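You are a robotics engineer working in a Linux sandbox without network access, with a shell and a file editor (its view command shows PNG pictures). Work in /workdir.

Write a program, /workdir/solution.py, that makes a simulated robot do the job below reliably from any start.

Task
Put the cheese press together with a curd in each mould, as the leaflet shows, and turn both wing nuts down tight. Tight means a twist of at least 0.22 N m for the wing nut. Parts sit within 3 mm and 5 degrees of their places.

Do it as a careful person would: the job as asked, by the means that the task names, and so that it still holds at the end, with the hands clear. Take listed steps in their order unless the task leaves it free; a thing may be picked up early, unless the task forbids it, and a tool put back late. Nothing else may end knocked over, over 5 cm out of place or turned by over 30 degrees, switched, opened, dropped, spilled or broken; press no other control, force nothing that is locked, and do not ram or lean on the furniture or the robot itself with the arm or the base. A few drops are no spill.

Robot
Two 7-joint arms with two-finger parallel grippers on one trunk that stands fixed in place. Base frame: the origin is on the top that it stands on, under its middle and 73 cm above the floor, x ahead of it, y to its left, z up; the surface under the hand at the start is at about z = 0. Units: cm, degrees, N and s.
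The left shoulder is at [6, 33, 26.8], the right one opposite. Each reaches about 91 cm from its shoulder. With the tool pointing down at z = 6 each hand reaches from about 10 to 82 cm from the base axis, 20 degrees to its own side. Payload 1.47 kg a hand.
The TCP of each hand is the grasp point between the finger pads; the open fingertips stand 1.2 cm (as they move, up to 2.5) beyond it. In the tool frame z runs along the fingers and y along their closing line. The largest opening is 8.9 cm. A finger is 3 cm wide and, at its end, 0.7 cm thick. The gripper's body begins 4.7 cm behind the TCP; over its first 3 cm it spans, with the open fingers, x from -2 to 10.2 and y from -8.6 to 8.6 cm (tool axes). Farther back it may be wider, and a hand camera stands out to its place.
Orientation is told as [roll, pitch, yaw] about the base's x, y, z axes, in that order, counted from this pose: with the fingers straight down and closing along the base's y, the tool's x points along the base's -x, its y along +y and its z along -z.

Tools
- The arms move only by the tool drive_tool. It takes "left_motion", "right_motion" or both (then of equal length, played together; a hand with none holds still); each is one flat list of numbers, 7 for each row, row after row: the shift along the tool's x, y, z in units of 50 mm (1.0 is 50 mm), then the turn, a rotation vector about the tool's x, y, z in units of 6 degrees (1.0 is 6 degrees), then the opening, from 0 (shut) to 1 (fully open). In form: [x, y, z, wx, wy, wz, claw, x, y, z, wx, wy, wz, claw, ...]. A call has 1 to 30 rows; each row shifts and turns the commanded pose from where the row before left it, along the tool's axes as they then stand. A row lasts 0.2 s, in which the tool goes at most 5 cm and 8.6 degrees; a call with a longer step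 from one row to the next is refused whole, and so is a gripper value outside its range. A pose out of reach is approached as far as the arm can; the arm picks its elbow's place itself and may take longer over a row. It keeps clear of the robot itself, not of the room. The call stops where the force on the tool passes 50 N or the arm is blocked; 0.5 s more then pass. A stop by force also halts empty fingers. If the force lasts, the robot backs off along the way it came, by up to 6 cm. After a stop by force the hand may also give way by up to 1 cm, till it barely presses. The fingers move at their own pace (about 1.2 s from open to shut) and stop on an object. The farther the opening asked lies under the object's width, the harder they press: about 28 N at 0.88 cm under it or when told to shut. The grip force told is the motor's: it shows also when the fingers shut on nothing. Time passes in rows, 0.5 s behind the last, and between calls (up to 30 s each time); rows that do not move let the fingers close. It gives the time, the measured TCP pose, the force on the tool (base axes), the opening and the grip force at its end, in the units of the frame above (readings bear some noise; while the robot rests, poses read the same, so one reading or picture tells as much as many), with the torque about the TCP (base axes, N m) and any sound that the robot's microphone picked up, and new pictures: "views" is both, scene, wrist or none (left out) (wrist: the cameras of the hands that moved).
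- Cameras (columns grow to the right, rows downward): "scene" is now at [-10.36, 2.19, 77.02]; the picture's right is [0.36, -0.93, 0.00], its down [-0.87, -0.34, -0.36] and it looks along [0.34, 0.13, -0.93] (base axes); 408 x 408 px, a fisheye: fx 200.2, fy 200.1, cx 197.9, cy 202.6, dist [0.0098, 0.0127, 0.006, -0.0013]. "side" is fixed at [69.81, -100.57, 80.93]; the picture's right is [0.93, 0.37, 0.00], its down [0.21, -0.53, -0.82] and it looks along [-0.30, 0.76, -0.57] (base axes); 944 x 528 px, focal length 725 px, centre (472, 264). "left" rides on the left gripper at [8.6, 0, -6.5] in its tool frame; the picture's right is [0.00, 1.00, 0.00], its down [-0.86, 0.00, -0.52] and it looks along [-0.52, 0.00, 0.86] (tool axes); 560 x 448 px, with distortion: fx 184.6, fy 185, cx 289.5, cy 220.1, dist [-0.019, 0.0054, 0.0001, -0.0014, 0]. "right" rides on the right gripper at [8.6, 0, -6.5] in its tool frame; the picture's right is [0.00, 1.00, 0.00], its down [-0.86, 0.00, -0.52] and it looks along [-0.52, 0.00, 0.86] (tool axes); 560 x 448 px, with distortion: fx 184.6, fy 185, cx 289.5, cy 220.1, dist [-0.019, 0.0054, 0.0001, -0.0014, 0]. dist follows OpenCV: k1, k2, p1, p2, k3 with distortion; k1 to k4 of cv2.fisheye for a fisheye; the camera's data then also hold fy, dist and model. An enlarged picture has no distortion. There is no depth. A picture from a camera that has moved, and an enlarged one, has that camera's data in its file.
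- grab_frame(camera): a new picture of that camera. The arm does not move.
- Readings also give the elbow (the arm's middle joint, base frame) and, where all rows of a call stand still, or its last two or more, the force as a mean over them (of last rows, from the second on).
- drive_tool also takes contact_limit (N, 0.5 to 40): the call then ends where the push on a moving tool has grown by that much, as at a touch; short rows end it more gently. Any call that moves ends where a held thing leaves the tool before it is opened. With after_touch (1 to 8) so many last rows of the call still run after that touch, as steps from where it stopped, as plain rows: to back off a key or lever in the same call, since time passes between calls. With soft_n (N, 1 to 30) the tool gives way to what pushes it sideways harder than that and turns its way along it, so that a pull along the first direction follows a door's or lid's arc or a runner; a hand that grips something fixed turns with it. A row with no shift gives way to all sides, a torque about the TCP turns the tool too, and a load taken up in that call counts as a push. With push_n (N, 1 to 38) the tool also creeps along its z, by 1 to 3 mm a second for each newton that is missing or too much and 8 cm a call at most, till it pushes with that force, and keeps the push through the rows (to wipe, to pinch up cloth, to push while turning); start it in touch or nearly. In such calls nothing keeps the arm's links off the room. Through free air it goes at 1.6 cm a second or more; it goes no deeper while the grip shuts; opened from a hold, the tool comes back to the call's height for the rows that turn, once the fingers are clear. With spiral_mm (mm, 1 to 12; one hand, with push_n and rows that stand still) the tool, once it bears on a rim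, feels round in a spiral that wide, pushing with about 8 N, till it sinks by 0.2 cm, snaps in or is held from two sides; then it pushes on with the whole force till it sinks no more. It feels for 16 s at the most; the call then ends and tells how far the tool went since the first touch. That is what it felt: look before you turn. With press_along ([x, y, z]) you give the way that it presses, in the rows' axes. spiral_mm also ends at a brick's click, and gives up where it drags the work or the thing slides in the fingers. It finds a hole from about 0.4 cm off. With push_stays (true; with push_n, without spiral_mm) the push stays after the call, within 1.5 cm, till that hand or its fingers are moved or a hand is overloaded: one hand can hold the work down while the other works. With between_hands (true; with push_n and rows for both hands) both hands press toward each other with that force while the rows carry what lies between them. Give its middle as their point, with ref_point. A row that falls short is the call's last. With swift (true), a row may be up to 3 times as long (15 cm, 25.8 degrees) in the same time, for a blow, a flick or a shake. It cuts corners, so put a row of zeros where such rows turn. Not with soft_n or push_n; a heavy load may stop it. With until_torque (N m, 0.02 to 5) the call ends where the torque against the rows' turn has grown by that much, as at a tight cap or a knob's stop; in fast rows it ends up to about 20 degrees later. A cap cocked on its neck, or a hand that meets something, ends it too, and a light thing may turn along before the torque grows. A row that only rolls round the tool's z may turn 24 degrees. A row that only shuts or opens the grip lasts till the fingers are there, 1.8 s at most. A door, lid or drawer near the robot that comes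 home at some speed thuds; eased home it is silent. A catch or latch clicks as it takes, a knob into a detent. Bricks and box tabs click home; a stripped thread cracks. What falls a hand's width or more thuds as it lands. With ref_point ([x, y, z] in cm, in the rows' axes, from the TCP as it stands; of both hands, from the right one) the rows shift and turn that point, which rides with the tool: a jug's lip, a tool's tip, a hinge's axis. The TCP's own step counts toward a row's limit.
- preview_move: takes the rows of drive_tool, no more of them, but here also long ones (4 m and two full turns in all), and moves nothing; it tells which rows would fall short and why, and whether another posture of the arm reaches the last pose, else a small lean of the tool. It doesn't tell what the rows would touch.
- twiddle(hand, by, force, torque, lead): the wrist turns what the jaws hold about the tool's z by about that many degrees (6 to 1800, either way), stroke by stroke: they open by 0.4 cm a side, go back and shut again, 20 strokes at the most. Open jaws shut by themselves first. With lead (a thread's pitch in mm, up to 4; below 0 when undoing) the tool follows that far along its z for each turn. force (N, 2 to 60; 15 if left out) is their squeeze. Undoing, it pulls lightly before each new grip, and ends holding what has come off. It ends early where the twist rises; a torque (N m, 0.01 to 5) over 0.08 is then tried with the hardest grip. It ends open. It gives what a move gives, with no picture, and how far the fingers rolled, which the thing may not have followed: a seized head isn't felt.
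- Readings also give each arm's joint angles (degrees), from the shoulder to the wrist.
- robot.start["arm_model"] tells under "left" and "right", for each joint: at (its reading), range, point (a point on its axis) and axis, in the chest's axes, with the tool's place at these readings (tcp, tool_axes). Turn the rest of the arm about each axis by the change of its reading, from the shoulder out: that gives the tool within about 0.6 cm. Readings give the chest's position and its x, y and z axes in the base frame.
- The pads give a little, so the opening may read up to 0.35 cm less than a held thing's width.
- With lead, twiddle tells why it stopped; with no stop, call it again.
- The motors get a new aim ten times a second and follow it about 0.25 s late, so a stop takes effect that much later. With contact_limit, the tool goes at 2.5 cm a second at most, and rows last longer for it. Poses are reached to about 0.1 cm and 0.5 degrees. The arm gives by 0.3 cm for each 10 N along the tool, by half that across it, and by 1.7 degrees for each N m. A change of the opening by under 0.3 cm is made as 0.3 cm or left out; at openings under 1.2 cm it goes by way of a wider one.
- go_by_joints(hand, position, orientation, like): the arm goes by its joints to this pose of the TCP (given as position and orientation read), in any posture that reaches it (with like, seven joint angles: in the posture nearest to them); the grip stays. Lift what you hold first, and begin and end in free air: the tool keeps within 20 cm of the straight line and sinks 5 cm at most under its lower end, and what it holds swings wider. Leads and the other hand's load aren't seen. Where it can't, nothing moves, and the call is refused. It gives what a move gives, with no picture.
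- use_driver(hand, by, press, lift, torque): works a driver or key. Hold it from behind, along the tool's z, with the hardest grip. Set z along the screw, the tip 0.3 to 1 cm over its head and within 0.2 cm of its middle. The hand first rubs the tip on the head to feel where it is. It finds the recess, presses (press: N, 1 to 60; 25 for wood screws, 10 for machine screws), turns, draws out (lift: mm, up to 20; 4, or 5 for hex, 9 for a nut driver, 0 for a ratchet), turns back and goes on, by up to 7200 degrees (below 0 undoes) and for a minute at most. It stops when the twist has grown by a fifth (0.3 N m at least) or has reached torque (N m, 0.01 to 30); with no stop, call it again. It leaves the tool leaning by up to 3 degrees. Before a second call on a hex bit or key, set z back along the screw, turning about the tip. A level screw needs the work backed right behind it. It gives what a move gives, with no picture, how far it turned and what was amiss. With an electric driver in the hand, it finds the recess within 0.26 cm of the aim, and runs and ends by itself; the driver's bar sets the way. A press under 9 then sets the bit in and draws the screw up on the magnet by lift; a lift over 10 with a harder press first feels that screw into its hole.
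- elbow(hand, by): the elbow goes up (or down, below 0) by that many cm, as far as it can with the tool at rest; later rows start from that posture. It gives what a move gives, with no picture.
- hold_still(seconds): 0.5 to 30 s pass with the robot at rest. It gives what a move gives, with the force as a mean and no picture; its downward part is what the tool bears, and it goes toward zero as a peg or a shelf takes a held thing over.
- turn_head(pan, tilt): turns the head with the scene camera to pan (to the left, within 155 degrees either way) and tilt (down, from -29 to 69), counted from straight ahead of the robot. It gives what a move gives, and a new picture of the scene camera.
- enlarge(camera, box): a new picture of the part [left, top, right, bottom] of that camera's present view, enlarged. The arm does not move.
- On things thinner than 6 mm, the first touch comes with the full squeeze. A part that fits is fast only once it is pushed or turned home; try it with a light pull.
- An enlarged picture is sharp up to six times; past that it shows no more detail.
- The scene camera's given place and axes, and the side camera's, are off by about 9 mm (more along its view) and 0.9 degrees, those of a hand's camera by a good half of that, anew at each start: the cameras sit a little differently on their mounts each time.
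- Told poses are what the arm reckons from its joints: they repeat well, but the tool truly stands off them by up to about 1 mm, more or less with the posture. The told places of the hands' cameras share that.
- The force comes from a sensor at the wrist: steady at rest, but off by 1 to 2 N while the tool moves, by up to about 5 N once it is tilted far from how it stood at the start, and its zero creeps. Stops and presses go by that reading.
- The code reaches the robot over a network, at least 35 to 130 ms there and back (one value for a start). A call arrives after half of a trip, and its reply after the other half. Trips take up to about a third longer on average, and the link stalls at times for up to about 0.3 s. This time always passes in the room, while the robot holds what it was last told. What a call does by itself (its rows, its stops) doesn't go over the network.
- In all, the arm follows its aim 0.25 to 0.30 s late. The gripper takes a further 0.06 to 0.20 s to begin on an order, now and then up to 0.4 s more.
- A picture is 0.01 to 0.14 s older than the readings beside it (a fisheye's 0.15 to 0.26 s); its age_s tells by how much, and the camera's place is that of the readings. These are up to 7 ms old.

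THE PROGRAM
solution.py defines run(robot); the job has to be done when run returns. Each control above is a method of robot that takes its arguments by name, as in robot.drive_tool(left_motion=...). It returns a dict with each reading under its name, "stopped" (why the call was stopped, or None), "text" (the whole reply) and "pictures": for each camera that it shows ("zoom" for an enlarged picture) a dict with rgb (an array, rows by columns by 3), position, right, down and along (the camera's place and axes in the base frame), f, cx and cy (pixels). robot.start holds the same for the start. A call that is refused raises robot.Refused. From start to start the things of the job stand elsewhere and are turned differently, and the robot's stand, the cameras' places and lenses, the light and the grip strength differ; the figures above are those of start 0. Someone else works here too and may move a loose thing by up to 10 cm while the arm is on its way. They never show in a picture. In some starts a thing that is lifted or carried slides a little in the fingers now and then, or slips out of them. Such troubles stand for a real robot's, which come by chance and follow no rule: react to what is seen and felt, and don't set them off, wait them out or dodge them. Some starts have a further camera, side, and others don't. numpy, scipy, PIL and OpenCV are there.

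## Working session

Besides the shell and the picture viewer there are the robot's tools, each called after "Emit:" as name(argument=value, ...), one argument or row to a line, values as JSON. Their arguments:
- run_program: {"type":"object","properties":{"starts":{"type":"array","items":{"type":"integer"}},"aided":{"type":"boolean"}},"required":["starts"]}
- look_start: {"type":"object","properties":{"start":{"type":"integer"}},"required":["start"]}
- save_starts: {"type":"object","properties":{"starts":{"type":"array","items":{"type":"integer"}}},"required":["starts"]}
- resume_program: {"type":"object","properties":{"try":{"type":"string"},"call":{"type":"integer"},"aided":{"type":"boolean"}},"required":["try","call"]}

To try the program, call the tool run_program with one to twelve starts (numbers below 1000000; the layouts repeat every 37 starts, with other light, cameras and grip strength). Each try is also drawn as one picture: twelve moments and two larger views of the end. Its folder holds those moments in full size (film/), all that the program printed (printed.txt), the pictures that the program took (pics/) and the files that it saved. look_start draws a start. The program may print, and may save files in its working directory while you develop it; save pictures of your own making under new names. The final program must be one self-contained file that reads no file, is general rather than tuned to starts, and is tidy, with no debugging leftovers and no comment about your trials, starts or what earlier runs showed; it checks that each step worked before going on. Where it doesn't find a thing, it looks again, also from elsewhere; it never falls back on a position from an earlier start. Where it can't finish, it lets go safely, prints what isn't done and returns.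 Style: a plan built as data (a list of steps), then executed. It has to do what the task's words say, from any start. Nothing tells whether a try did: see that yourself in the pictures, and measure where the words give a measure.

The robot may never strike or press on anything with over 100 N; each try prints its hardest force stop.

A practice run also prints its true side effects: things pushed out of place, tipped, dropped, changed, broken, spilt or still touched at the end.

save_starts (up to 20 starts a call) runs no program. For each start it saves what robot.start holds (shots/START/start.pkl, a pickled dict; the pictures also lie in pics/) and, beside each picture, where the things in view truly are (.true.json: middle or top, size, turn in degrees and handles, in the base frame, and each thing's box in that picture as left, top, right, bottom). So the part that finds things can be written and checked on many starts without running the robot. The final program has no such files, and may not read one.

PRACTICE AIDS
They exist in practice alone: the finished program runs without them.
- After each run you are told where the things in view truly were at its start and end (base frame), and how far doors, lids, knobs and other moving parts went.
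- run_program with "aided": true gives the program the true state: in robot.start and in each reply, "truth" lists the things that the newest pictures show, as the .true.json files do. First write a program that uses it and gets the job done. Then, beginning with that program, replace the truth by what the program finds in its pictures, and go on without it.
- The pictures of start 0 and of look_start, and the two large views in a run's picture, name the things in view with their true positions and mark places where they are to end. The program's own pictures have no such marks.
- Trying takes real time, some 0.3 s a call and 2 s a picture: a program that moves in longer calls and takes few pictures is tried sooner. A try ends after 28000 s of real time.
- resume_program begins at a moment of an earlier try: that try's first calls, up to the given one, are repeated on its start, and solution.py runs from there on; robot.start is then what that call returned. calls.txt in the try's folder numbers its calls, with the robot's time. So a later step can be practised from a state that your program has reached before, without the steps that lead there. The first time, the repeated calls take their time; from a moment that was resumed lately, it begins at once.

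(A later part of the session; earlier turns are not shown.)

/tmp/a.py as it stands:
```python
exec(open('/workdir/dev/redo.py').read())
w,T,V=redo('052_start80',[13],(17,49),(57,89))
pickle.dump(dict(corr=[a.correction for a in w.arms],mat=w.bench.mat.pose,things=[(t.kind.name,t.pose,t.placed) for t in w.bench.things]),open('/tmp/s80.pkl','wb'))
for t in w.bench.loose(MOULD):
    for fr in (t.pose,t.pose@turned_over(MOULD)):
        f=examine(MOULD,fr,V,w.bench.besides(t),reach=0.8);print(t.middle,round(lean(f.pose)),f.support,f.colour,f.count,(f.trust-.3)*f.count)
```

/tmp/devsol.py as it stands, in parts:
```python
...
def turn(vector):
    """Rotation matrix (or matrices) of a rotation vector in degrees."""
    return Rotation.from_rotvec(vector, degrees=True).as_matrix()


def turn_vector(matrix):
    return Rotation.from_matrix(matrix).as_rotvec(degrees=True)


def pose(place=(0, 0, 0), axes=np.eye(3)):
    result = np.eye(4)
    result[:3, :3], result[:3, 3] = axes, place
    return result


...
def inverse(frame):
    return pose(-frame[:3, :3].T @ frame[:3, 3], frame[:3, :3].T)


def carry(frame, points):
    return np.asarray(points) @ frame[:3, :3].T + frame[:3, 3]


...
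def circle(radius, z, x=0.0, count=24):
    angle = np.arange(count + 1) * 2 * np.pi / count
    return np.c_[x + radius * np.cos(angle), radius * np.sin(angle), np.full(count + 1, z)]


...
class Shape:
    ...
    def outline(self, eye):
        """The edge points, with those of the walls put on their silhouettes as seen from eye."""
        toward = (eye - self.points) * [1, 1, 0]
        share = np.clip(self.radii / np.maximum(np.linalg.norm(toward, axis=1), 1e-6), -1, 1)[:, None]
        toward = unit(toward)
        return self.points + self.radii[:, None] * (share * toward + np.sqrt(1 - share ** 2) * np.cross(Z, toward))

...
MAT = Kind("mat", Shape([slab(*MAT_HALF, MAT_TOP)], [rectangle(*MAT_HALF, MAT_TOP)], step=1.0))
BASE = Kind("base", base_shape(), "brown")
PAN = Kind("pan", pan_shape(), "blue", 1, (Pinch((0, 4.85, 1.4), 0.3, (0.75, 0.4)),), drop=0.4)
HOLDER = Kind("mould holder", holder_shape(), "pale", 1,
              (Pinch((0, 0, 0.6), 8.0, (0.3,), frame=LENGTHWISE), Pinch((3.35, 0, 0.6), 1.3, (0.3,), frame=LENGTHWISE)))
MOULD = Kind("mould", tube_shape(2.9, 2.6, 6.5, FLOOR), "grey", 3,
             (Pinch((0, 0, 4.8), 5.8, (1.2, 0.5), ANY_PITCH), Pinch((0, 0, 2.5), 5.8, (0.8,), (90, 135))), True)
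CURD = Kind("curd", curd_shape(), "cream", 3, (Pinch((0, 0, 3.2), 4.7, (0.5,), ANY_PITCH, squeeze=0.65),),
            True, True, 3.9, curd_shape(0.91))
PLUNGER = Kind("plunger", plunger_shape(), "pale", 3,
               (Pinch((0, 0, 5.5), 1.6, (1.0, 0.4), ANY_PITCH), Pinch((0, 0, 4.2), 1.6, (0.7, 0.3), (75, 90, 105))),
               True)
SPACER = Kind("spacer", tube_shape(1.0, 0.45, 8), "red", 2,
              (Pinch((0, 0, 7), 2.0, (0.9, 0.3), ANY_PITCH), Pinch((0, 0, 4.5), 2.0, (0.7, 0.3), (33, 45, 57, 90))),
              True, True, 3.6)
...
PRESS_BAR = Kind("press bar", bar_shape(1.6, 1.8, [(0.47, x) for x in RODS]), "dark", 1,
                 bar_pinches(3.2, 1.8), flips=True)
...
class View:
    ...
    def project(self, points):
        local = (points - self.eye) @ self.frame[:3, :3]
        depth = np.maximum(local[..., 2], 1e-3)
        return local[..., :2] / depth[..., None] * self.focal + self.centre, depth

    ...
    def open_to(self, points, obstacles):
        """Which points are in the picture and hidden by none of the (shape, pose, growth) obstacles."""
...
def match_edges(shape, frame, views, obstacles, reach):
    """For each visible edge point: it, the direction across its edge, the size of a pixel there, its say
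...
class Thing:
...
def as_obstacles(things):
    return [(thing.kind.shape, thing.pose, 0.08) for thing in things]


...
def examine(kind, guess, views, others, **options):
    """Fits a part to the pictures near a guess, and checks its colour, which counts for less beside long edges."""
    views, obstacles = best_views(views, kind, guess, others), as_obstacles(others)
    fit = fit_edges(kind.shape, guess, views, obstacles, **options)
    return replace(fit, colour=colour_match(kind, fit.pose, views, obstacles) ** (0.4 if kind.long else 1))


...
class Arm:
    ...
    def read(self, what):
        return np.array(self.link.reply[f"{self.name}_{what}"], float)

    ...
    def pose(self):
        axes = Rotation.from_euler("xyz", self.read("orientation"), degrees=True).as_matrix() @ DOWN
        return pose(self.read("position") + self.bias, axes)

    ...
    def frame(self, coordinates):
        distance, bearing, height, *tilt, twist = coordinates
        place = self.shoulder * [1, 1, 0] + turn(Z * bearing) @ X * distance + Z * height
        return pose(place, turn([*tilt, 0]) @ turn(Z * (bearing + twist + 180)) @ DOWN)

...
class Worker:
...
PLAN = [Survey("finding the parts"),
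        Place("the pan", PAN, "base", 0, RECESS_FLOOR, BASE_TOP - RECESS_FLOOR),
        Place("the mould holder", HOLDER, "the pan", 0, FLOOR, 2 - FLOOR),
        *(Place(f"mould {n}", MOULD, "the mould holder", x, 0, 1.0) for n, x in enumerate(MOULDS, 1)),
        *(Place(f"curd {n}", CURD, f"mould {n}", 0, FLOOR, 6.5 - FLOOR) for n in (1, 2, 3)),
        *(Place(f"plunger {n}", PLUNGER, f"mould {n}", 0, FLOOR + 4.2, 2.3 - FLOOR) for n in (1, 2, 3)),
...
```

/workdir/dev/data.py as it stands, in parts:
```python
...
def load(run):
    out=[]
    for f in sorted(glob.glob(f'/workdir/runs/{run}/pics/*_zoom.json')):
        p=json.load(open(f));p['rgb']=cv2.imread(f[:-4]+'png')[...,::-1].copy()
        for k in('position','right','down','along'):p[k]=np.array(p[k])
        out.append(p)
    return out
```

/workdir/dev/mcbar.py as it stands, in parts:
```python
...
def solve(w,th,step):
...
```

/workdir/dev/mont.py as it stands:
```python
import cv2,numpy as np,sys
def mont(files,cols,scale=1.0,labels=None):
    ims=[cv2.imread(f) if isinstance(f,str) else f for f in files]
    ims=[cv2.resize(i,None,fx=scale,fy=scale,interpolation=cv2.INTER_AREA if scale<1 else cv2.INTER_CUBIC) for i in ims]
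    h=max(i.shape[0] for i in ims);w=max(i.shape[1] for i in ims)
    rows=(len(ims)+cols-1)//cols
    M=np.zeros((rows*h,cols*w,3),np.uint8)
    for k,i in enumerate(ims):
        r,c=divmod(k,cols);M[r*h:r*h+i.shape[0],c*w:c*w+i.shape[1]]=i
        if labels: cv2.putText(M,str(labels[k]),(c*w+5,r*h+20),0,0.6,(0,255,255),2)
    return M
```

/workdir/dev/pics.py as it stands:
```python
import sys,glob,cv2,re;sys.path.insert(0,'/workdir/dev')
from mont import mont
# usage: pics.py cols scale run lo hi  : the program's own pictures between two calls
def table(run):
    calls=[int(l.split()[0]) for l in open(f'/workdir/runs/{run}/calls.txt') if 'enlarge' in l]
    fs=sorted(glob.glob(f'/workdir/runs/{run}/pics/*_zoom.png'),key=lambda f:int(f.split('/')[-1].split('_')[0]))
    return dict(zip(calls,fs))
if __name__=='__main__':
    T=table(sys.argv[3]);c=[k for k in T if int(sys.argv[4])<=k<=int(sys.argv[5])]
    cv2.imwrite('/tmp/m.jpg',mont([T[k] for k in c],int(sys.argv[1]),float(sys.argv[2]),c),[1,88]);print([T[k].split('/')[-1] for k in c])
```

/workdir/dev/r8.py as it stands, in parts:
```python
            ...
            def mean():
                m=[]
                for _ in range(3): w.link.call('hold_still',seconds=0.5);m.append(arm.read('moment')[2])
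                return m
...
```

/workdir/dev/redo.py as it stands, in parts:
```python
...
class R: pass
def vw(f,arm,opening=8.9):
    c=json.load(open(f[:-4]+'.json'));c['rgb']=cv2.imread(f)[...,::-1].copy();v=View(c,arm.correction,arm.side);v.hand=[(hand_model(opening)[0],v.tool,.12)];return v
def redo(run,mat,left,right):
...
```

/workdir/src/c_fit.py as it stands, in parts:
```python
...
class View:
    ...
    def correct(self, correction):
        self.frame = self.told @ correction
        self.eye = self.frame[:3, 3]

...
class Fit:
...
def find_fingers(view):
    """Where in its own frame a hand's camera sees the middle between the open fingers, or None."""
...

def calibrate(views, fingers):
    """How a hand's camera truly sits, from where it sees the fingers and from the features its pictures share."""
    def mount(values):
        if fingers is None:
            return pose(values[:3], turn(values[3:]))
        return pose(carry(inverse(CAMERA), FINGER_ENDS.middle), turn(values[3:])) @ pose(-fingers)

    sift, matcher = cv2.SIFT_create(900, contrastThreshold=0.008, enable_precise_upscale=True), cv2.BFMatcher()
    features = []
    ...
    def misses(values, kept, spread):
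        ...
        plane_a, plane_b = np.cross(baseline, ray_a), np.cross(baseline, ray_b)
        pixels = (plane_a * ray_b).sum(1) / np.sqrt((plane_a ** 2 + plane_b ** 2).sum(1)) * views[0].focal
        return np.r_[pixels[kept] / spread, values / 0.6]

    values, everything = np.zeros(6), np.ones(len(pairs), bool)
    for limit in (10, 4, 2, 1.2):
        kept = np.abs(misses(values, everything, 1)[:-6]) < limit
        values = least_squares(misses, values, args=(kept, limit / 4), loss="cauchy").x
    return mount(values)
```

```bash
cd /tmp; cat >> /tmp/a.py <<'E'
for a in w.arms: print('corr',a.name,a.correction[:3,3],turn_vector(a.correction[:3,:3]))
from mont import mont
ims=[]
for i,v in enumerate(V[9:]):
    im=v.rgb[...,::-1].copy()
    for t in w.bench.things:
        sh=t.kind.shape;fr=t.pose;P=carry(fr,sh.outline(carry(inverse(fr),v.eye)));ok=v.open_to(P,[(sh,fr,-.03)])
        for u in v.project(P[ok])[0]: cv2.circle(im,tuple(np.round(u*16).astype(int).tolist()),8,(255,0,255),-1,cv2.LINE_AA,4)
    cv2.imwrite(f'/tmp/o{i}.png',im);ims.append(f'/tmp/o{i}.png')
cv2.imwrite('/tmp/m.jpg',mont(ims,3,1.0,list(range(len(ims)))),[1,90])
E
python3 /tmp/a.py 2>&1 | grep -v "detect\|recheck" | cut -c1-400; grep -h "fingers \[\|level" /workdir/runs/050_start6[1-5]/out.txt | cut -c1-160
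```

```text
fingers [ 0.49 -0.14  0.14 -0.09  0.23  0.07] 0.99 117
fingers [-0.67  0.08  0.23 -0.04  0.05  0.06] 0.99 117
things [('base', [35.4, 3.9, 10.2], 0)]
  base [-0.   -0.01 -0.06 -0.    0.   -0.  ] 0.88 2144
level left [35.35  3.91  0.96] [0.18 0.48 0.14]
level right [35.34  4.39  1.25] [-0.15 -0.46 -0.54]
  base [ 0.01  0.01 -0.03 -0.    0.   -0.08] 0.88 2144
  seat the pan 0.49 0.29 936
  seat spacer 1 0.22 0.32 215
  seat spacer 2 0.23 0.26 200
  seat the guide bar 0.26 0.50 976
  seat the press bar 0.30 0.62 751
  seat washer 1 0.28 0.27 271
  seat washer 2 0.21 0.27 303
  seat wing nut 1 0.25 0.24 541
  seat wing nut 2 0.21 0.27 567
things [('pan', [25.9, 34.4, 2.0], 0), ('mould holder', [38.7, 34.4, 2.7], 0), ('guide bar', [19.5, 3.1, 1.6], 28), ('press bar', [47.3, 6.6, 1.9], 0), ('mould', [22.2, -34.8, 4.3], 0), ('mould', [15.8, -19.0, 3.4], 178), ('curd', [31.7, -32.9, 3.1], 0), ('spacer', [50.3, 30.1, 5.0], 0), ('spacer', [47.9, 25.4, 5.0], 0), ('washer', [47.9, 37.4, 2.0], 0), ('washer', [47.9, 42.9, 2.0], 0)]
  base [ 0.   -0.   -0.03 -0.    0.   -0.  ] 0.88 2137
  seat wing nut 1 0.24 0.24 540
  seat wing nut 2 0.22 0.27 567
things [('pan', [25.9, 34.4, 2.0], 0), ('mould holder', [38.7, 34.4, 2.7], 0), ('guide bar', [19.5, 3.1, 1.6], 28), ('press bar', [47.3, 6.6, 1.9], 0), ('mould', [22.2, -34.8, 4.3], 0), ('mould', [15.8, -19.1, 3.4], 177), ('curd', [31.7, -32.9, 3.1], 0), ('spacer', [50.3, 30.1, 5.0], 0), ('spacer', [47.9, 25.4, 5.0], 0), ('washer', [47.9, 37.4, 2.0], 0), ('washer', [47.9, 42.9, 2.0], 0)]
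[ 22.23 -34.81   4.25] 1 0.5548946157161434 0.9880808548577937 534 132.58191849899194
[ 22.23 -34.81   4.25] 179 0.6095861773032125 0.987589668605532 414 125.0366984833686
[ 15.8 -19.1   3.4] 177 0.5404218963962121 0.9625279474347124 476 104.8014810550219
[ 15.8 -19.1   3.4] 1 0.49356888668745097 0.9542082581443666 621 106.17082224461812
corr left [0.18 0.5  0.11] [-0.07 -0.23 -0.02]
corr right [-0.15 -0.59 -0.33] [-0.01  0.34 -0.08]
   2.7 #4 fingers [ 0.04 -0.24 -0.05  0.46  0.11 -0.17] 0.98 117
   6.2 #8 fingers [ 0.02 -0.38 -0.23  0.07  0.17 -0.06] 0.99 118
 107.0 #90 level left [35.4   9.04  0.97] [0.13 0.1  0.02]
 107.0 #90 level right [35.55  9.24  1.01] [ 0.29 -0.09  0.2 ]
   2.7 #4 fingers [-0.47  0.59 -0.14 -0.1   0.1   0.12] 0.98 117
   6.1 #8 fingers [ 0.72 -0.02 -0.56  0.31  0.28 -0.28] 0.99 118
 109.8 #90 level left [35.45  8.84  1.08] [-0.57 -0.38 -0.17]
 109.8 #90 level right [35.4   8.98  0.92] [0.06 0.28 0.87]
   1.9 #3 fingers [ 0.53 -0.22 -1.53 -0.39  0.4   0.11] 0.96 120
   5.3 #7 fingers [ 0.21  0.19 -0.66 -0.18  0.26  0.09] 0.99 118
 107.0 #89 level left [35.54  3.86  1.11] [ 0.32 -0.48  1.67]
 107.0 #89 level right [35.38  4.05  0.97] [-0.16 -0.19  0.68]
   2.8 #4 fingers [-0.22 -0.23 -0.26  0.16  0.15 -0.08] 0.98 118
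   6.4 #8 fingers [ 0.3  -0.08  0.16  0.13  0.23 -0.19] 0.98 117
 110.4 #89 level left [ 35.51 -26.07   1.08] [ 0.2 -0.3  0.1]
 110.4 #89 level right [ 35.43 -25.94   1.  ] [0.11 0.24 0.06]
   3.0 #4 fingers [-0.21 -0.17  0.04 -0.02  0.16 -0.01] 0.99 117
   5.5 #7 fingers [ 0.21  0.21  0.07 -0.28  0.16  0.33] 0.97 117
 109.1 #89 level left [35.36  3.98  1.09] [ 0.2  -0.11 -0.17]
 109.1 #89 level right [35.59  4.06  1.01] [-0.25  0.23  0.04]
```

View /tmp/m.jpg

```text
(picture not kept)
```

```bash
cd /tmp; cat > /tmp/b.py <<'E'
exec(open('/workdir/dev/redo.py').read())
T=table('052_start80');K=list(T)
r=R();r.start=pickle.load(open(f'/workdir/shots/6/start.pkl','rb'));w=Worker(r,PLAN);L,Rr=w.arms
d=pickle.load(open('/tmp/s80.pkl','rb'))
truth=[Thing(BASE,pose((35.5,4,1),turn(Z*90)))]+[Thing(k,pose((x,y,z))) for k,x,y,z in [(MOULD,15.7,-19.3,0.05),(MOULD,26.1,-23.5,1),(MOULD,22.1,-35.1,1),(CURD,33.2,-18,1),(CURD,33.2,-26.5,1),(CURD,31.7,-33.2,1),(PLUNGER,41.5,-18,1),(PLUNGER,41.5,-26.5,1),(PLUNGER,39.9,-33.2,1)]]
import inspect
src=open('/workdir/src/c_fit.py').read();src=src[src.index('def calibrate'):].replace("    return mount(values)\n","""    m=misses(values,everything,1)[:-6];print('  pairs',len(pairs),'kept',kept.sum(),'rms',np.sqrt((m[kept]**2).mean()).round(2),'within3',(abs(m)<3).sum(),'values',values)
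    C=np.zeros((len(views),)*2,int);np.add.at(C,(first[kept],second[kept]),1);D=C*0;np.add.at(D,(first,second),1);print(np.c_[C,D])
    return mount(values)
""");exec(src)
for a,kf,rng in ((L,K[0],(17,49)),(Rr,K[1],(57,89))):
    fg=find_fingers(vw(T[kf],a));V=[vw(T[k],a) for k in K if rng[0]<=k<=rng[1]]
    for f in (fg,None):
        c=calibrate(V,f);print(a.name,c[:3,3],turn_vector(c[:3,:3]))
        for v in V: v.correct(c)
        print('   ',[f'{examine(t.kind,t.pose,V,[o for o in truth if o is not t],reach=0.8).support:.2f}' for t in truth])
E
python3 /tmp/b.py 2>&1 | cut -c1-260
```

```text
fingers [ 0.49 -0.14  0.14 -0.09  0.23  0.07] 0.99 117
  pairs 1454 kept 405 rms 0.48 within3 480 values [ 0.    0.    0.   -0.07 -0.23 -0.02]
[[ 0 30  2 19 26  5  2  2  9  0 49 41 45 41 31 40 26 38]
 [ 0  0 34 38 10  4 14  0  7  0  0 67 75 36 34 44 20 41]
 [ 0  0  0  7  2  3  1  0  1  0  0  0 41 22 28 24 32 19]
 [ 0  0  0  0 28  7  3  7  6  0  0  0  0 68 44 46 45 31]
 [ 0  0  0  0  0  7  4  7 13  0  0  0  0  0 23 22 37 39]
 [ 0  0  0  0  0  0 13 42 18  0  0  0  0  0  0 49 75 57]
 [ 0  0  0  0  0  0  0  6 11  0  0  0  0  0  0  0 30 48]
 [ 0  0  0  0  0  0  0  0 17  0  0  0  0  0  0  0  0 46]
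 [ 0  0  0  0  0  0  0  0  0  0  0  0  0  0  0  0  0  0]]
left [0.18 0.48 0.14] [-0.07 -0.23 -0.02]
    ['0.88', '0.86', '0.77', '0.92', '0.86', '0.87', '0.88', '0.83', '0.84', '0.83']
  pairs 1454 kept 408 rms 0.47 within3 479 values [ 0.13  0.7   0.08  0.12 -0.17 -0.03]
[[ 0 29  2 19 26  5  2  3  9  0 49 41 45 41 31 40 26 38]
 [ 0  0 34 38 10  4 14  0  7  0  0 67 75 36 34 44 20 41]
 [ 0  0  0  7  2  3  3  0  1  0  0  0 41 22 28 24 32 19]
 [ 0  0  0  0 28  7  2  7  6  0  0  0  0 68 44 46 45 31]
 [ 0  0  0  0  0  7  4  7 13  0  0  0  0  0 23 22 37 39]
 [ 0  0  0  0  0  0 13 42 17  0  0  0  0  0  0 49 75 57]
 [ 0  0  0  0  0  0  0  6 11  0  0  0  0  0  0  0 30 48]
 [ 0  0  0  0  0  0  0  0 20  0  0  0  0  0  0  0  0 46]
 [ 0  0  0  0  0  0  0  0  0  0  0  0  0  0  0  0  0  0]]
left [0.13 0.7  0.08] [ 0.12 -0.17 -0.03]
    ['0.89', '0.89', '0.83', '0.92', '0.84', '0.87', '0.88', '0.85', '0.87', '0.87']
fingers [-0.67  0.08  0.23 -0.04  0.05  0.06] 0.99 117
  pairs 1296 kept 261 rms 0.66 within3 362 values [ 0.    0.    0.   -0.01  0.34 -0.08]
[[ 0  3  0  3  4 13  4 35 11  0 32 26 34 29 34 34 64 41]
 [ 0  0 10 11  1  6  3  3 14  0  0 41 48 33 30 42 31 44]
 [ 0  0  0  0  0  1  3  1  0  0  0  0 25 12 30 31 18 14]
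 [ 0  0  0  0 10  2  5  0  4  0  0  0  0 42 40 30 19 42]
 [ 0  0  0  0  0  3  0  2  0  0  0  0  0  0 31 22 24 16]
 [ 0  0  0  0  0  0  9 57 12  0  0  0  0  0  0 37 96 50]
 [ 0  0  0  0  0  0  0  4 10  0  0  0  0  0  0  0 47 49]
 [ 0  0  0  0  0  0  0  0 17  0  0  0  0  0  0  0  0 58]
 [ 0  0  0  0  0  0  0  0  0  0  0  0  0  0  0  0  0  0]]
right [-0.15 -0.46 -0.54] [-0.01  0.34 -0.08]
    ['0.66', '0.48', '0.50', '0.56', '0.47', '0.49', '0.54', '0.47', '0.47', '0.44']
  pairs 1296 kept 267 rms 0.61 within3 358 values [-0.63 -0.44 -0.69 -0.14  0.85  0.05]
[[ 0  3  0  2  4 10  4 35 12  0 32 26 34 29 34 34 64 41]
 [ 0  0  8 15  1  8  7  3 14  0  0 41 48 33 30 42 31 44]
 [ 0  0  0  1  0  1  3  1  0  0  0  0 25 12 30 31 18 14]
 [ 0  0  0  0  9  2  6  2  4  0  0  0  0 42 40 30 19 42]
 [ 0  0  0  0  0  3  0  2  0  0  0  0  0  0 31 22 24 16]
 [ 0  0  0  0  0  0  9 57 14  0  0  0  0  0  0 37 96 50]
 [ 0  0  0  0  0  0  0  3 10  0  0  0  0  0  0  0 47 49]
 [ 0  0  0  0  0  0  0  0 14  0  0  0  0  0  0  0  0 58]
 [ 0  0  0  0  0  0  0  0  0  0  0  0  0  0  0  0  0  0]]
right [-0.63 -0.44 -0.69] [-0.14  0.85  0.05]
    ['0.61', '0.48', '0.57', '0.51', '0.48', '0.59', '0.62', '0.54', '0.54', '0.61']
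```

```bash
cd /tmp; cat > /tmp/c.py <<'E'
exec(open('/workdir/dev/redo.py').read())
T=table('052_start80');K=list(T)
r=R();r.start=pickle.load(open(f'/workdir/shots/6/start.pkl','rb'));w=Worker(r,PLAN);L,Rr=w.arms
d=pickle.load(open('/tmp/s80.pkl','rb'))
truth=[Thing(BASE,pose((35.5,4,1),turn(Z*90))),Thing(MAT,d['mat'])]+[Thing(k,pose((x,y,z))) for k,x,y,z in [(MOULD,15.7,-19.3,0.05),(MOULD,26.1,-23.5,1),(MOULD,22.1,-35.1,1),(CURD,33.2,-18,1),(CURD,33.2,-26.5,1),(CURD,31.7,-33.2,1),(PLUNGER,41.5,-18,1),(PLUNGER,41.5,-26.5,1),(PLUNGER,39.9,-33.2,1),(SPACER,50.4,30.2,1),(SPACER,48,25.5,1)]]
truth+=[Thing(PAN,pose((26,34.5,1),turn(Z*90))),Thing(HOLDER,pose((38.8,34.5,1),turn(Z*90))),Thing(PRESS_BAR,pose((47.4,6.7,1),turn(Z*92)))]
truth.pop(1)
def fitview(v,free):
    corr=inverse(v.told)@v.frame;f0=v.frame.copy();tot=np.zeros(6)
    for width in (1.0,0.8,0.6,0.4,0.3,0.2,0.12,0.12):
        M=[m for t in truth for m in [match_edges(t.kind.shape,t.pose,[v],as_obstacles([o for o in truth if o is not t]),width)] if m]
        points,across,size,say,offsets,strengths=[np.concatenate(c) for c in zip(*M)]
        slopes=-np.c_[across,np.cross(points-v.eye,across)];trust=strengths**2/(strengths**2+.35**2);step=np.zeros(6)
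        S=np.diag(1/np.r_[[free]*3,np.radians([2]*3)]**2)
        for spread in np.linspace(.6,.3,6)*width:
            m=offsets-(slopes@step)[:,None];W=trust*np.sqrt(strengths)*np.exp(-.5*(m/np.hypot(spread,.5*size)[:,None])**2);W=W*(say/(W.sum(1)+.3)/(.06**2+(1.5*size)**2))[:,None]
            step=np.linalg.solve(slopes.T*W.sum(1)@slopes+S,slopes.T@(W*offsets).sum(1)-S@tot)
        tot+=step;v.frame=pose(v.eye+step[:3],turn(np.degrees(step[3:]))@v.frame[:3,:3]);v.eye=v.frame[:3,3]
        close=np.abs(offsets-(slopes@step)[:,None])<np.hypot(.05,.8*size)[:,None];sup=np.average((trust*close).max(1),weights=say)
    out=np.r_[tot[:3],np.degrees(tot[3:])],sup;v.correct(corr);return out
for a,c,rng in ((L,d['corr'][0],(17,49)),(Rr,d['corr'][1],(57,89))):
    a.correction=c
    for k in K:
        if rng[0]<=k<=rng[1]:
            v=vw(T[k],a);e,s=fitview(v,0.5);e2,s2=fitview(v,0.001);print(a.name,k,v.eye,'base',e,f'{s:.2f}','cam',v.frame[:3,:3].T@e[:3],v.frame[:3,:3].T@e[3:],'| rot only',e2[3:],f'{s2:.2f}',json.load(open(T[k][:-4]+'.json'))['age_s'])
E
python3 /tmp/c.py 2>&1 | cut -c1-260
```

```text
left 17 [14.79 16.58 35.48] base [ 0.27  0.25  0.23 -0.35  0.33  0.07] 0.87 cam [0.02 0.41 0.16] [ 0.48  0.02 -0.09] | rot only [-0.   -0.16  0.2 ] 0.83 0.112
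left 21 [38.63 20.83 42.1 ] base [ 0.14  0.26  0.01 -0.23  0.02  0.12] 0.84 cam [-0.22  0.17  0.1 ] [ 0.21  0.14 -0.05] | rot only [ 0.13 -0.18  0.11] 0.83 0.113
left 25 [60.15 32.27 35.51] base [ 0.03  0.16 -0.03 -0.07 -0.16  0.02] 0.82 cam [-0.16 -0.04 -0.01] [0.16 0.06 0.04] | rot only [ 0.13 -0.22 -0.09] 0.81 0.108
left 29 [39.27 44.42 42.13] base [ 0.13 -0.01  0.03  0.1   0.07  0.08] 0.82 cam [ 0.13 -0.01 -0.05] [ 0.07 -0.04 -0.12] | rot only [ 0.08 -0.1   0.11] 0.82 0.119
left 33 [15.25 49.52 35.46] base [ 0.2   0.06  0.11 -0.03  0.26  0.13] 0.84 cam [0.18 0.16 0.02] [ 0.18 -0.01 -0.24] | rot only [ 0.03 -0.07  0.18] 0.84 0.103
left 37 [32.89 29.39 35.38] base [-0.01  0.01  0.05  0.17 -0.14  0.12] 0.86 cam [-0.01  0.03 -0.04] [0.15 0.19 0.05] | rot only [ 0.14 -0.14  0.11] 0.86 0.108
left 41 [47.3   4.46 42.13] base [-0.12  0.08  0.03  0.03 -0.33  0.13] 0.83 cam [-0.09  0.11  0.04] [ 0.33  0.07 -0.11] | rot only [ 0.12 -0.15  0.1 ] 0.82 0.127
left 45 [ 31.89 -21.64  35.31] base [ 0.09  0.27  0.21 -0.4  -0.17  0.11] 0.87 cam [-0.07  0.34  0.1 ] [ 0.38 -0.04 -0.24] | rot only [ 0.08 -0.37  0.16] 0.77 0.124
left 49 [22.13  5.2  42.07] base [ 0.21  0.13 -0.   -0.05  0.06  0.13] 0.87 cam [0.15 0.16 0.11] [ 0.05  0.02 -0.14] | rot only [ 0.08 -0.21  0.18] 0.84 0.122
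right 57 [ 10.55 -14.28  34.76] base [ 0.01 -0.11  0.28 -0.34  0.16 -0.3 ] 0.84 cam [-0.09  0.26 -0.13] [ 0.01 -0.46 -0.12] | rot only [-0.54 -0.06 -0.4 ] 0.75 0.125
right 61 [ 35.58 -11.7   41.84] base [-0.09 -0.29  0.3   0.24  0.   -0.1 ] 0.78 cam [-0.07  0.41 -0.09] [ 0.23 -0.07  0.07] | rot only [-0.23  0.18 -0.07] 0.69 0.11
right 65 [ 60.   -18.17  34.73] base [ 0.1  -0.24  0.33  0.27 -0.33 -0.18] 0.79 cam [ 0.26  0.25 -0.22] [ 0.39 -0.25 -0.04] | rot only [-0.04 -0.15  0.03] 0.75 0.104
right 69 [ 42.6  -36.37  41.9 ] base [-0.04 -0.1   0.25 -0.32 -0.33 -0.06] 0.78 cam [ 0.09  0.09 -0.24] [ 0.45 -0.11  0.01] | rot only [-0.37 -0.21 -0.06] 0.71 0.108
right 73 [ 19.6  -47.02  34.88] base [-0.04 -0.19  0.29 -0.45  0.24 -0.17] 0.83 cam [-0.07  0.12 -0.32] [ 0.51 -0.17  0.06] | rot only [-0.47  0.14 -0.17] 0.68 0.112
right 77 [ 35.62 -22.86  34.92] base [ 0.01 -0.19  0.41 -0.79 -0.19 -0.12] 0.81 cam [ 0.    0.21 -0.4 ] [ 0.79 -0.19 -0.05] | rot only [-0.52 -0.24 -0.12] 0.63 0.118
right 81 [48.26  4.36 41.93] base [-0.06 -0.19  0.28  0.02 -0.45 -0.  ] 0.79 cam [ 0.19  0.21 -0.2 ] [ 0.45 -0.    0.  ] | rot only [-0.15 -0.3   0.08] 0.61 0.133
right 85 [30.04 23.63 38.9 ] base [ 0.   -0.11  0.29  0.07 -0.01 -0.09] 0.80 cam [-0.02  0.28 -0.14] [ 0.07 -0.04  0.08] | rot only [-0.18 -0.11 -0.14] 0.75 0.131
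right 89 [21.16  0.75 41.85] base [ 0.11 -0.04  0.32 -0.54 -0.01 -0.07] 0.82 cam [-0.06  0.26 -0.21] [ 0.11 -0.48 -0.23] | rot only [-0.7  -0.29 -0.12] 0.65 0.129
```

```bash
cd /workdir; awk '{print $1,$2,$4}' runs/052_start72/calls.txt | sed -n 380,520p | awk '{k=$3; if(k!=p){if(p)printf "%s x%d (#%s %ss); ",p,n,a,t; p=k;n=0;a=$1;t=$2} n++} END{print p,n}' | fold -w 220; python3 dev/pics.py 4 0.7 052_start72 395 470
```

```text
preview_move x1 (#380 521.5s); drive_tool x1 (#381 523.1s); hold_still x1 (#382 524.7s); drive_tool x1 (#383 526.1s); preview_move x1 (#384 526.2s); drive_tool x1 (#385 530.0s); hold_still x1 (#386 531.1s); enlarge x1 (#
387 531.2s); preview_move x1 (#388 531.2s); drive_tool x1 (#389 534.2s); hold_still x1 (#390 535.3s); enlarge x1 (#391 535.4s); preview_move x1 (#392 535.5s); drive_tool x1 (#393 538.5s); hold_still x1 (#394 539.5s); enl
arge x1 (#395 539.6s); preview_move x1 (#396 539.7s); drive_tool x1 (#397 542.7s); hold_still x1 (#398 543.8s); enlarge x1 (#399 543.9s); preview_move x1 (#400 545.7s); drive_tool x1 (#401 548.3s); go_by_joints x1 (#402 
553.0s); preview_move x1 (#403 553.0s); drive_tool x2 (#404 559.7s); hold_still x1 (#406 561.9s); enlarge x1 (#407 562.0s); preview_move x1 (#408 562.1s); drive_tool x1 (#409 564.7s); hold_still x1 (#410 565.8s); enlarge
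 x1 (#411 565.8s); preview_move x1 (#412 565.9s); drive_tool x1 (#413 568.6s); hold_still x1 (#414 569.7s); enlarge x1 (#415 569.8s); preview_move x1 (#416 569.9s); drive_tool x1 (#417 572.5s); hold_still x1 (#418 573.5s
); enlarge x1 (#419 573.6s); preview_move x1 (#420 573.7s); drive_tool x1 (#421 576.5s); hold_still x1 (#422 577.6s); enlarge x1 (#423 577.7s); preview_move x1 (#424 577.7s); drive_tool x1 (#425 580.1s); hold_still x1 (#
426 581.2s); enlarge x1 (#427 581.3s); preview_move x1 (#428 581.4s); drive_tool x1 (#429 584.5s); hold_still x1 (#430 585.6s); enlarge x1 (#431 585.7s); preview_move x1 (#432 585.8s); drive_tool x1 (#433 589.0s); hold_s
till x1 (#434 590.0s); enlarge x1 (#435 590.1s); preview_move x1 (#436 590.2s); drive_tool x1 (#437 593.2s); hold_still x1 (#438 594.3s); enlarge x1 (#439 594.4s); preview_move x1 (#440 594.4s); drive_tool x2 (#441 601.0
s); go_by_joints x1 (#443 607.0s); preview_move x1 (#444 607.1s); drive_tool x1 (#445 613.7s); hold_still x1 (#446 614.8s); enlarge x1 (#447 614.9s); preview_move x1 (#448 614.9s); drive_tool x1 (#449 617.5s); hold_still
 x1 (#450 618.6s); enlarge x1 (#451 618.7s); preview_move x1 (#452 618.8s); drive_tool x1 (#453 621.4s); hold_still x1 (#454 622.5s); enlarge x1 (#455 622.5s); preview_move x1 (#456 622.6s); drive_tool x1 (#457 625.2s); 
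hold_still x1 (#458 626.3s); enlarge x1 (#459 626.4s); preview_move x1 (#460 626.5s); drive_tool x1 (#461 629.1s); hold_still x1 (#462 630.1s); enlarge x1 (#463 630.2s); preview_move x1 (#464 630.3s); drive_tool x1 (#465
 632.7s); hold_still x1 (#466 633.7s); enlarge x1 (#467 633.8s); preview_move x1 (#468 633.9s); drive_tool x1 (#469 636.9s); hold_still x1 (#470 638.0s); enlarge x1 (#471 638.1s); preview_move x1 (#472 638.1s); drive_too
l x1 (#473 641.6s); hold_still x1 (#474 642.6s); enlarge x1 (#475 642.7s); preview_move x1 (#476 642.8s); drive_tool x1 (#477 645.8s); hold_still x1 (#478 646.9s); enlarge x1 (#479 647.0s); preview_move x1 (#480 653.2s);
 drive_tool x1 (#481 656.2s); hold_still x1 (#482 657.3s); enlarge x1 (#483 657.3s); preview_move x1 (#484 657.4s); drive_tool x1 (#485 660.4s); hold_still x1 (#486 661.5s); enlarge x1 (#487 661.6s); preview_move x1 (#48
8 661.6s); drive_tool x1 (#489 664.6s); hold_still x1 (#490 665.7s); enlarge x1 (#491 665.8s); preview_move x1 (#492 665.9s); drive_tool x1 (#493 668.7s); hold_still x1 (#494 669.7s); enlarge x1 (#495 669.8s); preview_mo
ve x1 (#496 671.6s); drive_tool x2 (#497 678.3s); hold_still x1 (#499 680.2s); enlarge x1 (#500 680.2s); preview_move x1 (#501 680.3s); drive_tool x1 (#502 683.5s); hold_still x1 (#503 684.5s); enlarge x1 (#504 684.6s); 
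preview_move x1 (#505 684.7s); drive_tool x1 (#506 687.7s); hold_still x1 (#507 688.8s); enlarge x1 (#508 688.9s); preview_move x1 (#509 689.0s); drive_tool x1 (#510 692.0s); hold_still x1 (#511 693.0s); enlarge x1 (#512
 693.1s); preview_move x1 (#513 695.4s); drive_tool x2 (#514 702.0s); hold_still x1 (#516 708.1s); enlarge x1 (#517 708.2s); preview_move x1 (#518 708.3s); drive_tool x1 (#519 711.3s); hold_still 1
['436_zoom.png', '440_zoom.png', '449_zoom.png', '453_zoom.png', '457_zoom.png', '461_zoom.png', '465_zoom.png', '469_zoom.png', '474_zoom.png', '478_zoom.png', '482_zoom.png', '490_zoom.png', '495_zoom.png', '499_zoom.png', '503_zoom.png', '507_zoom.png', '511_zoom.png']
```

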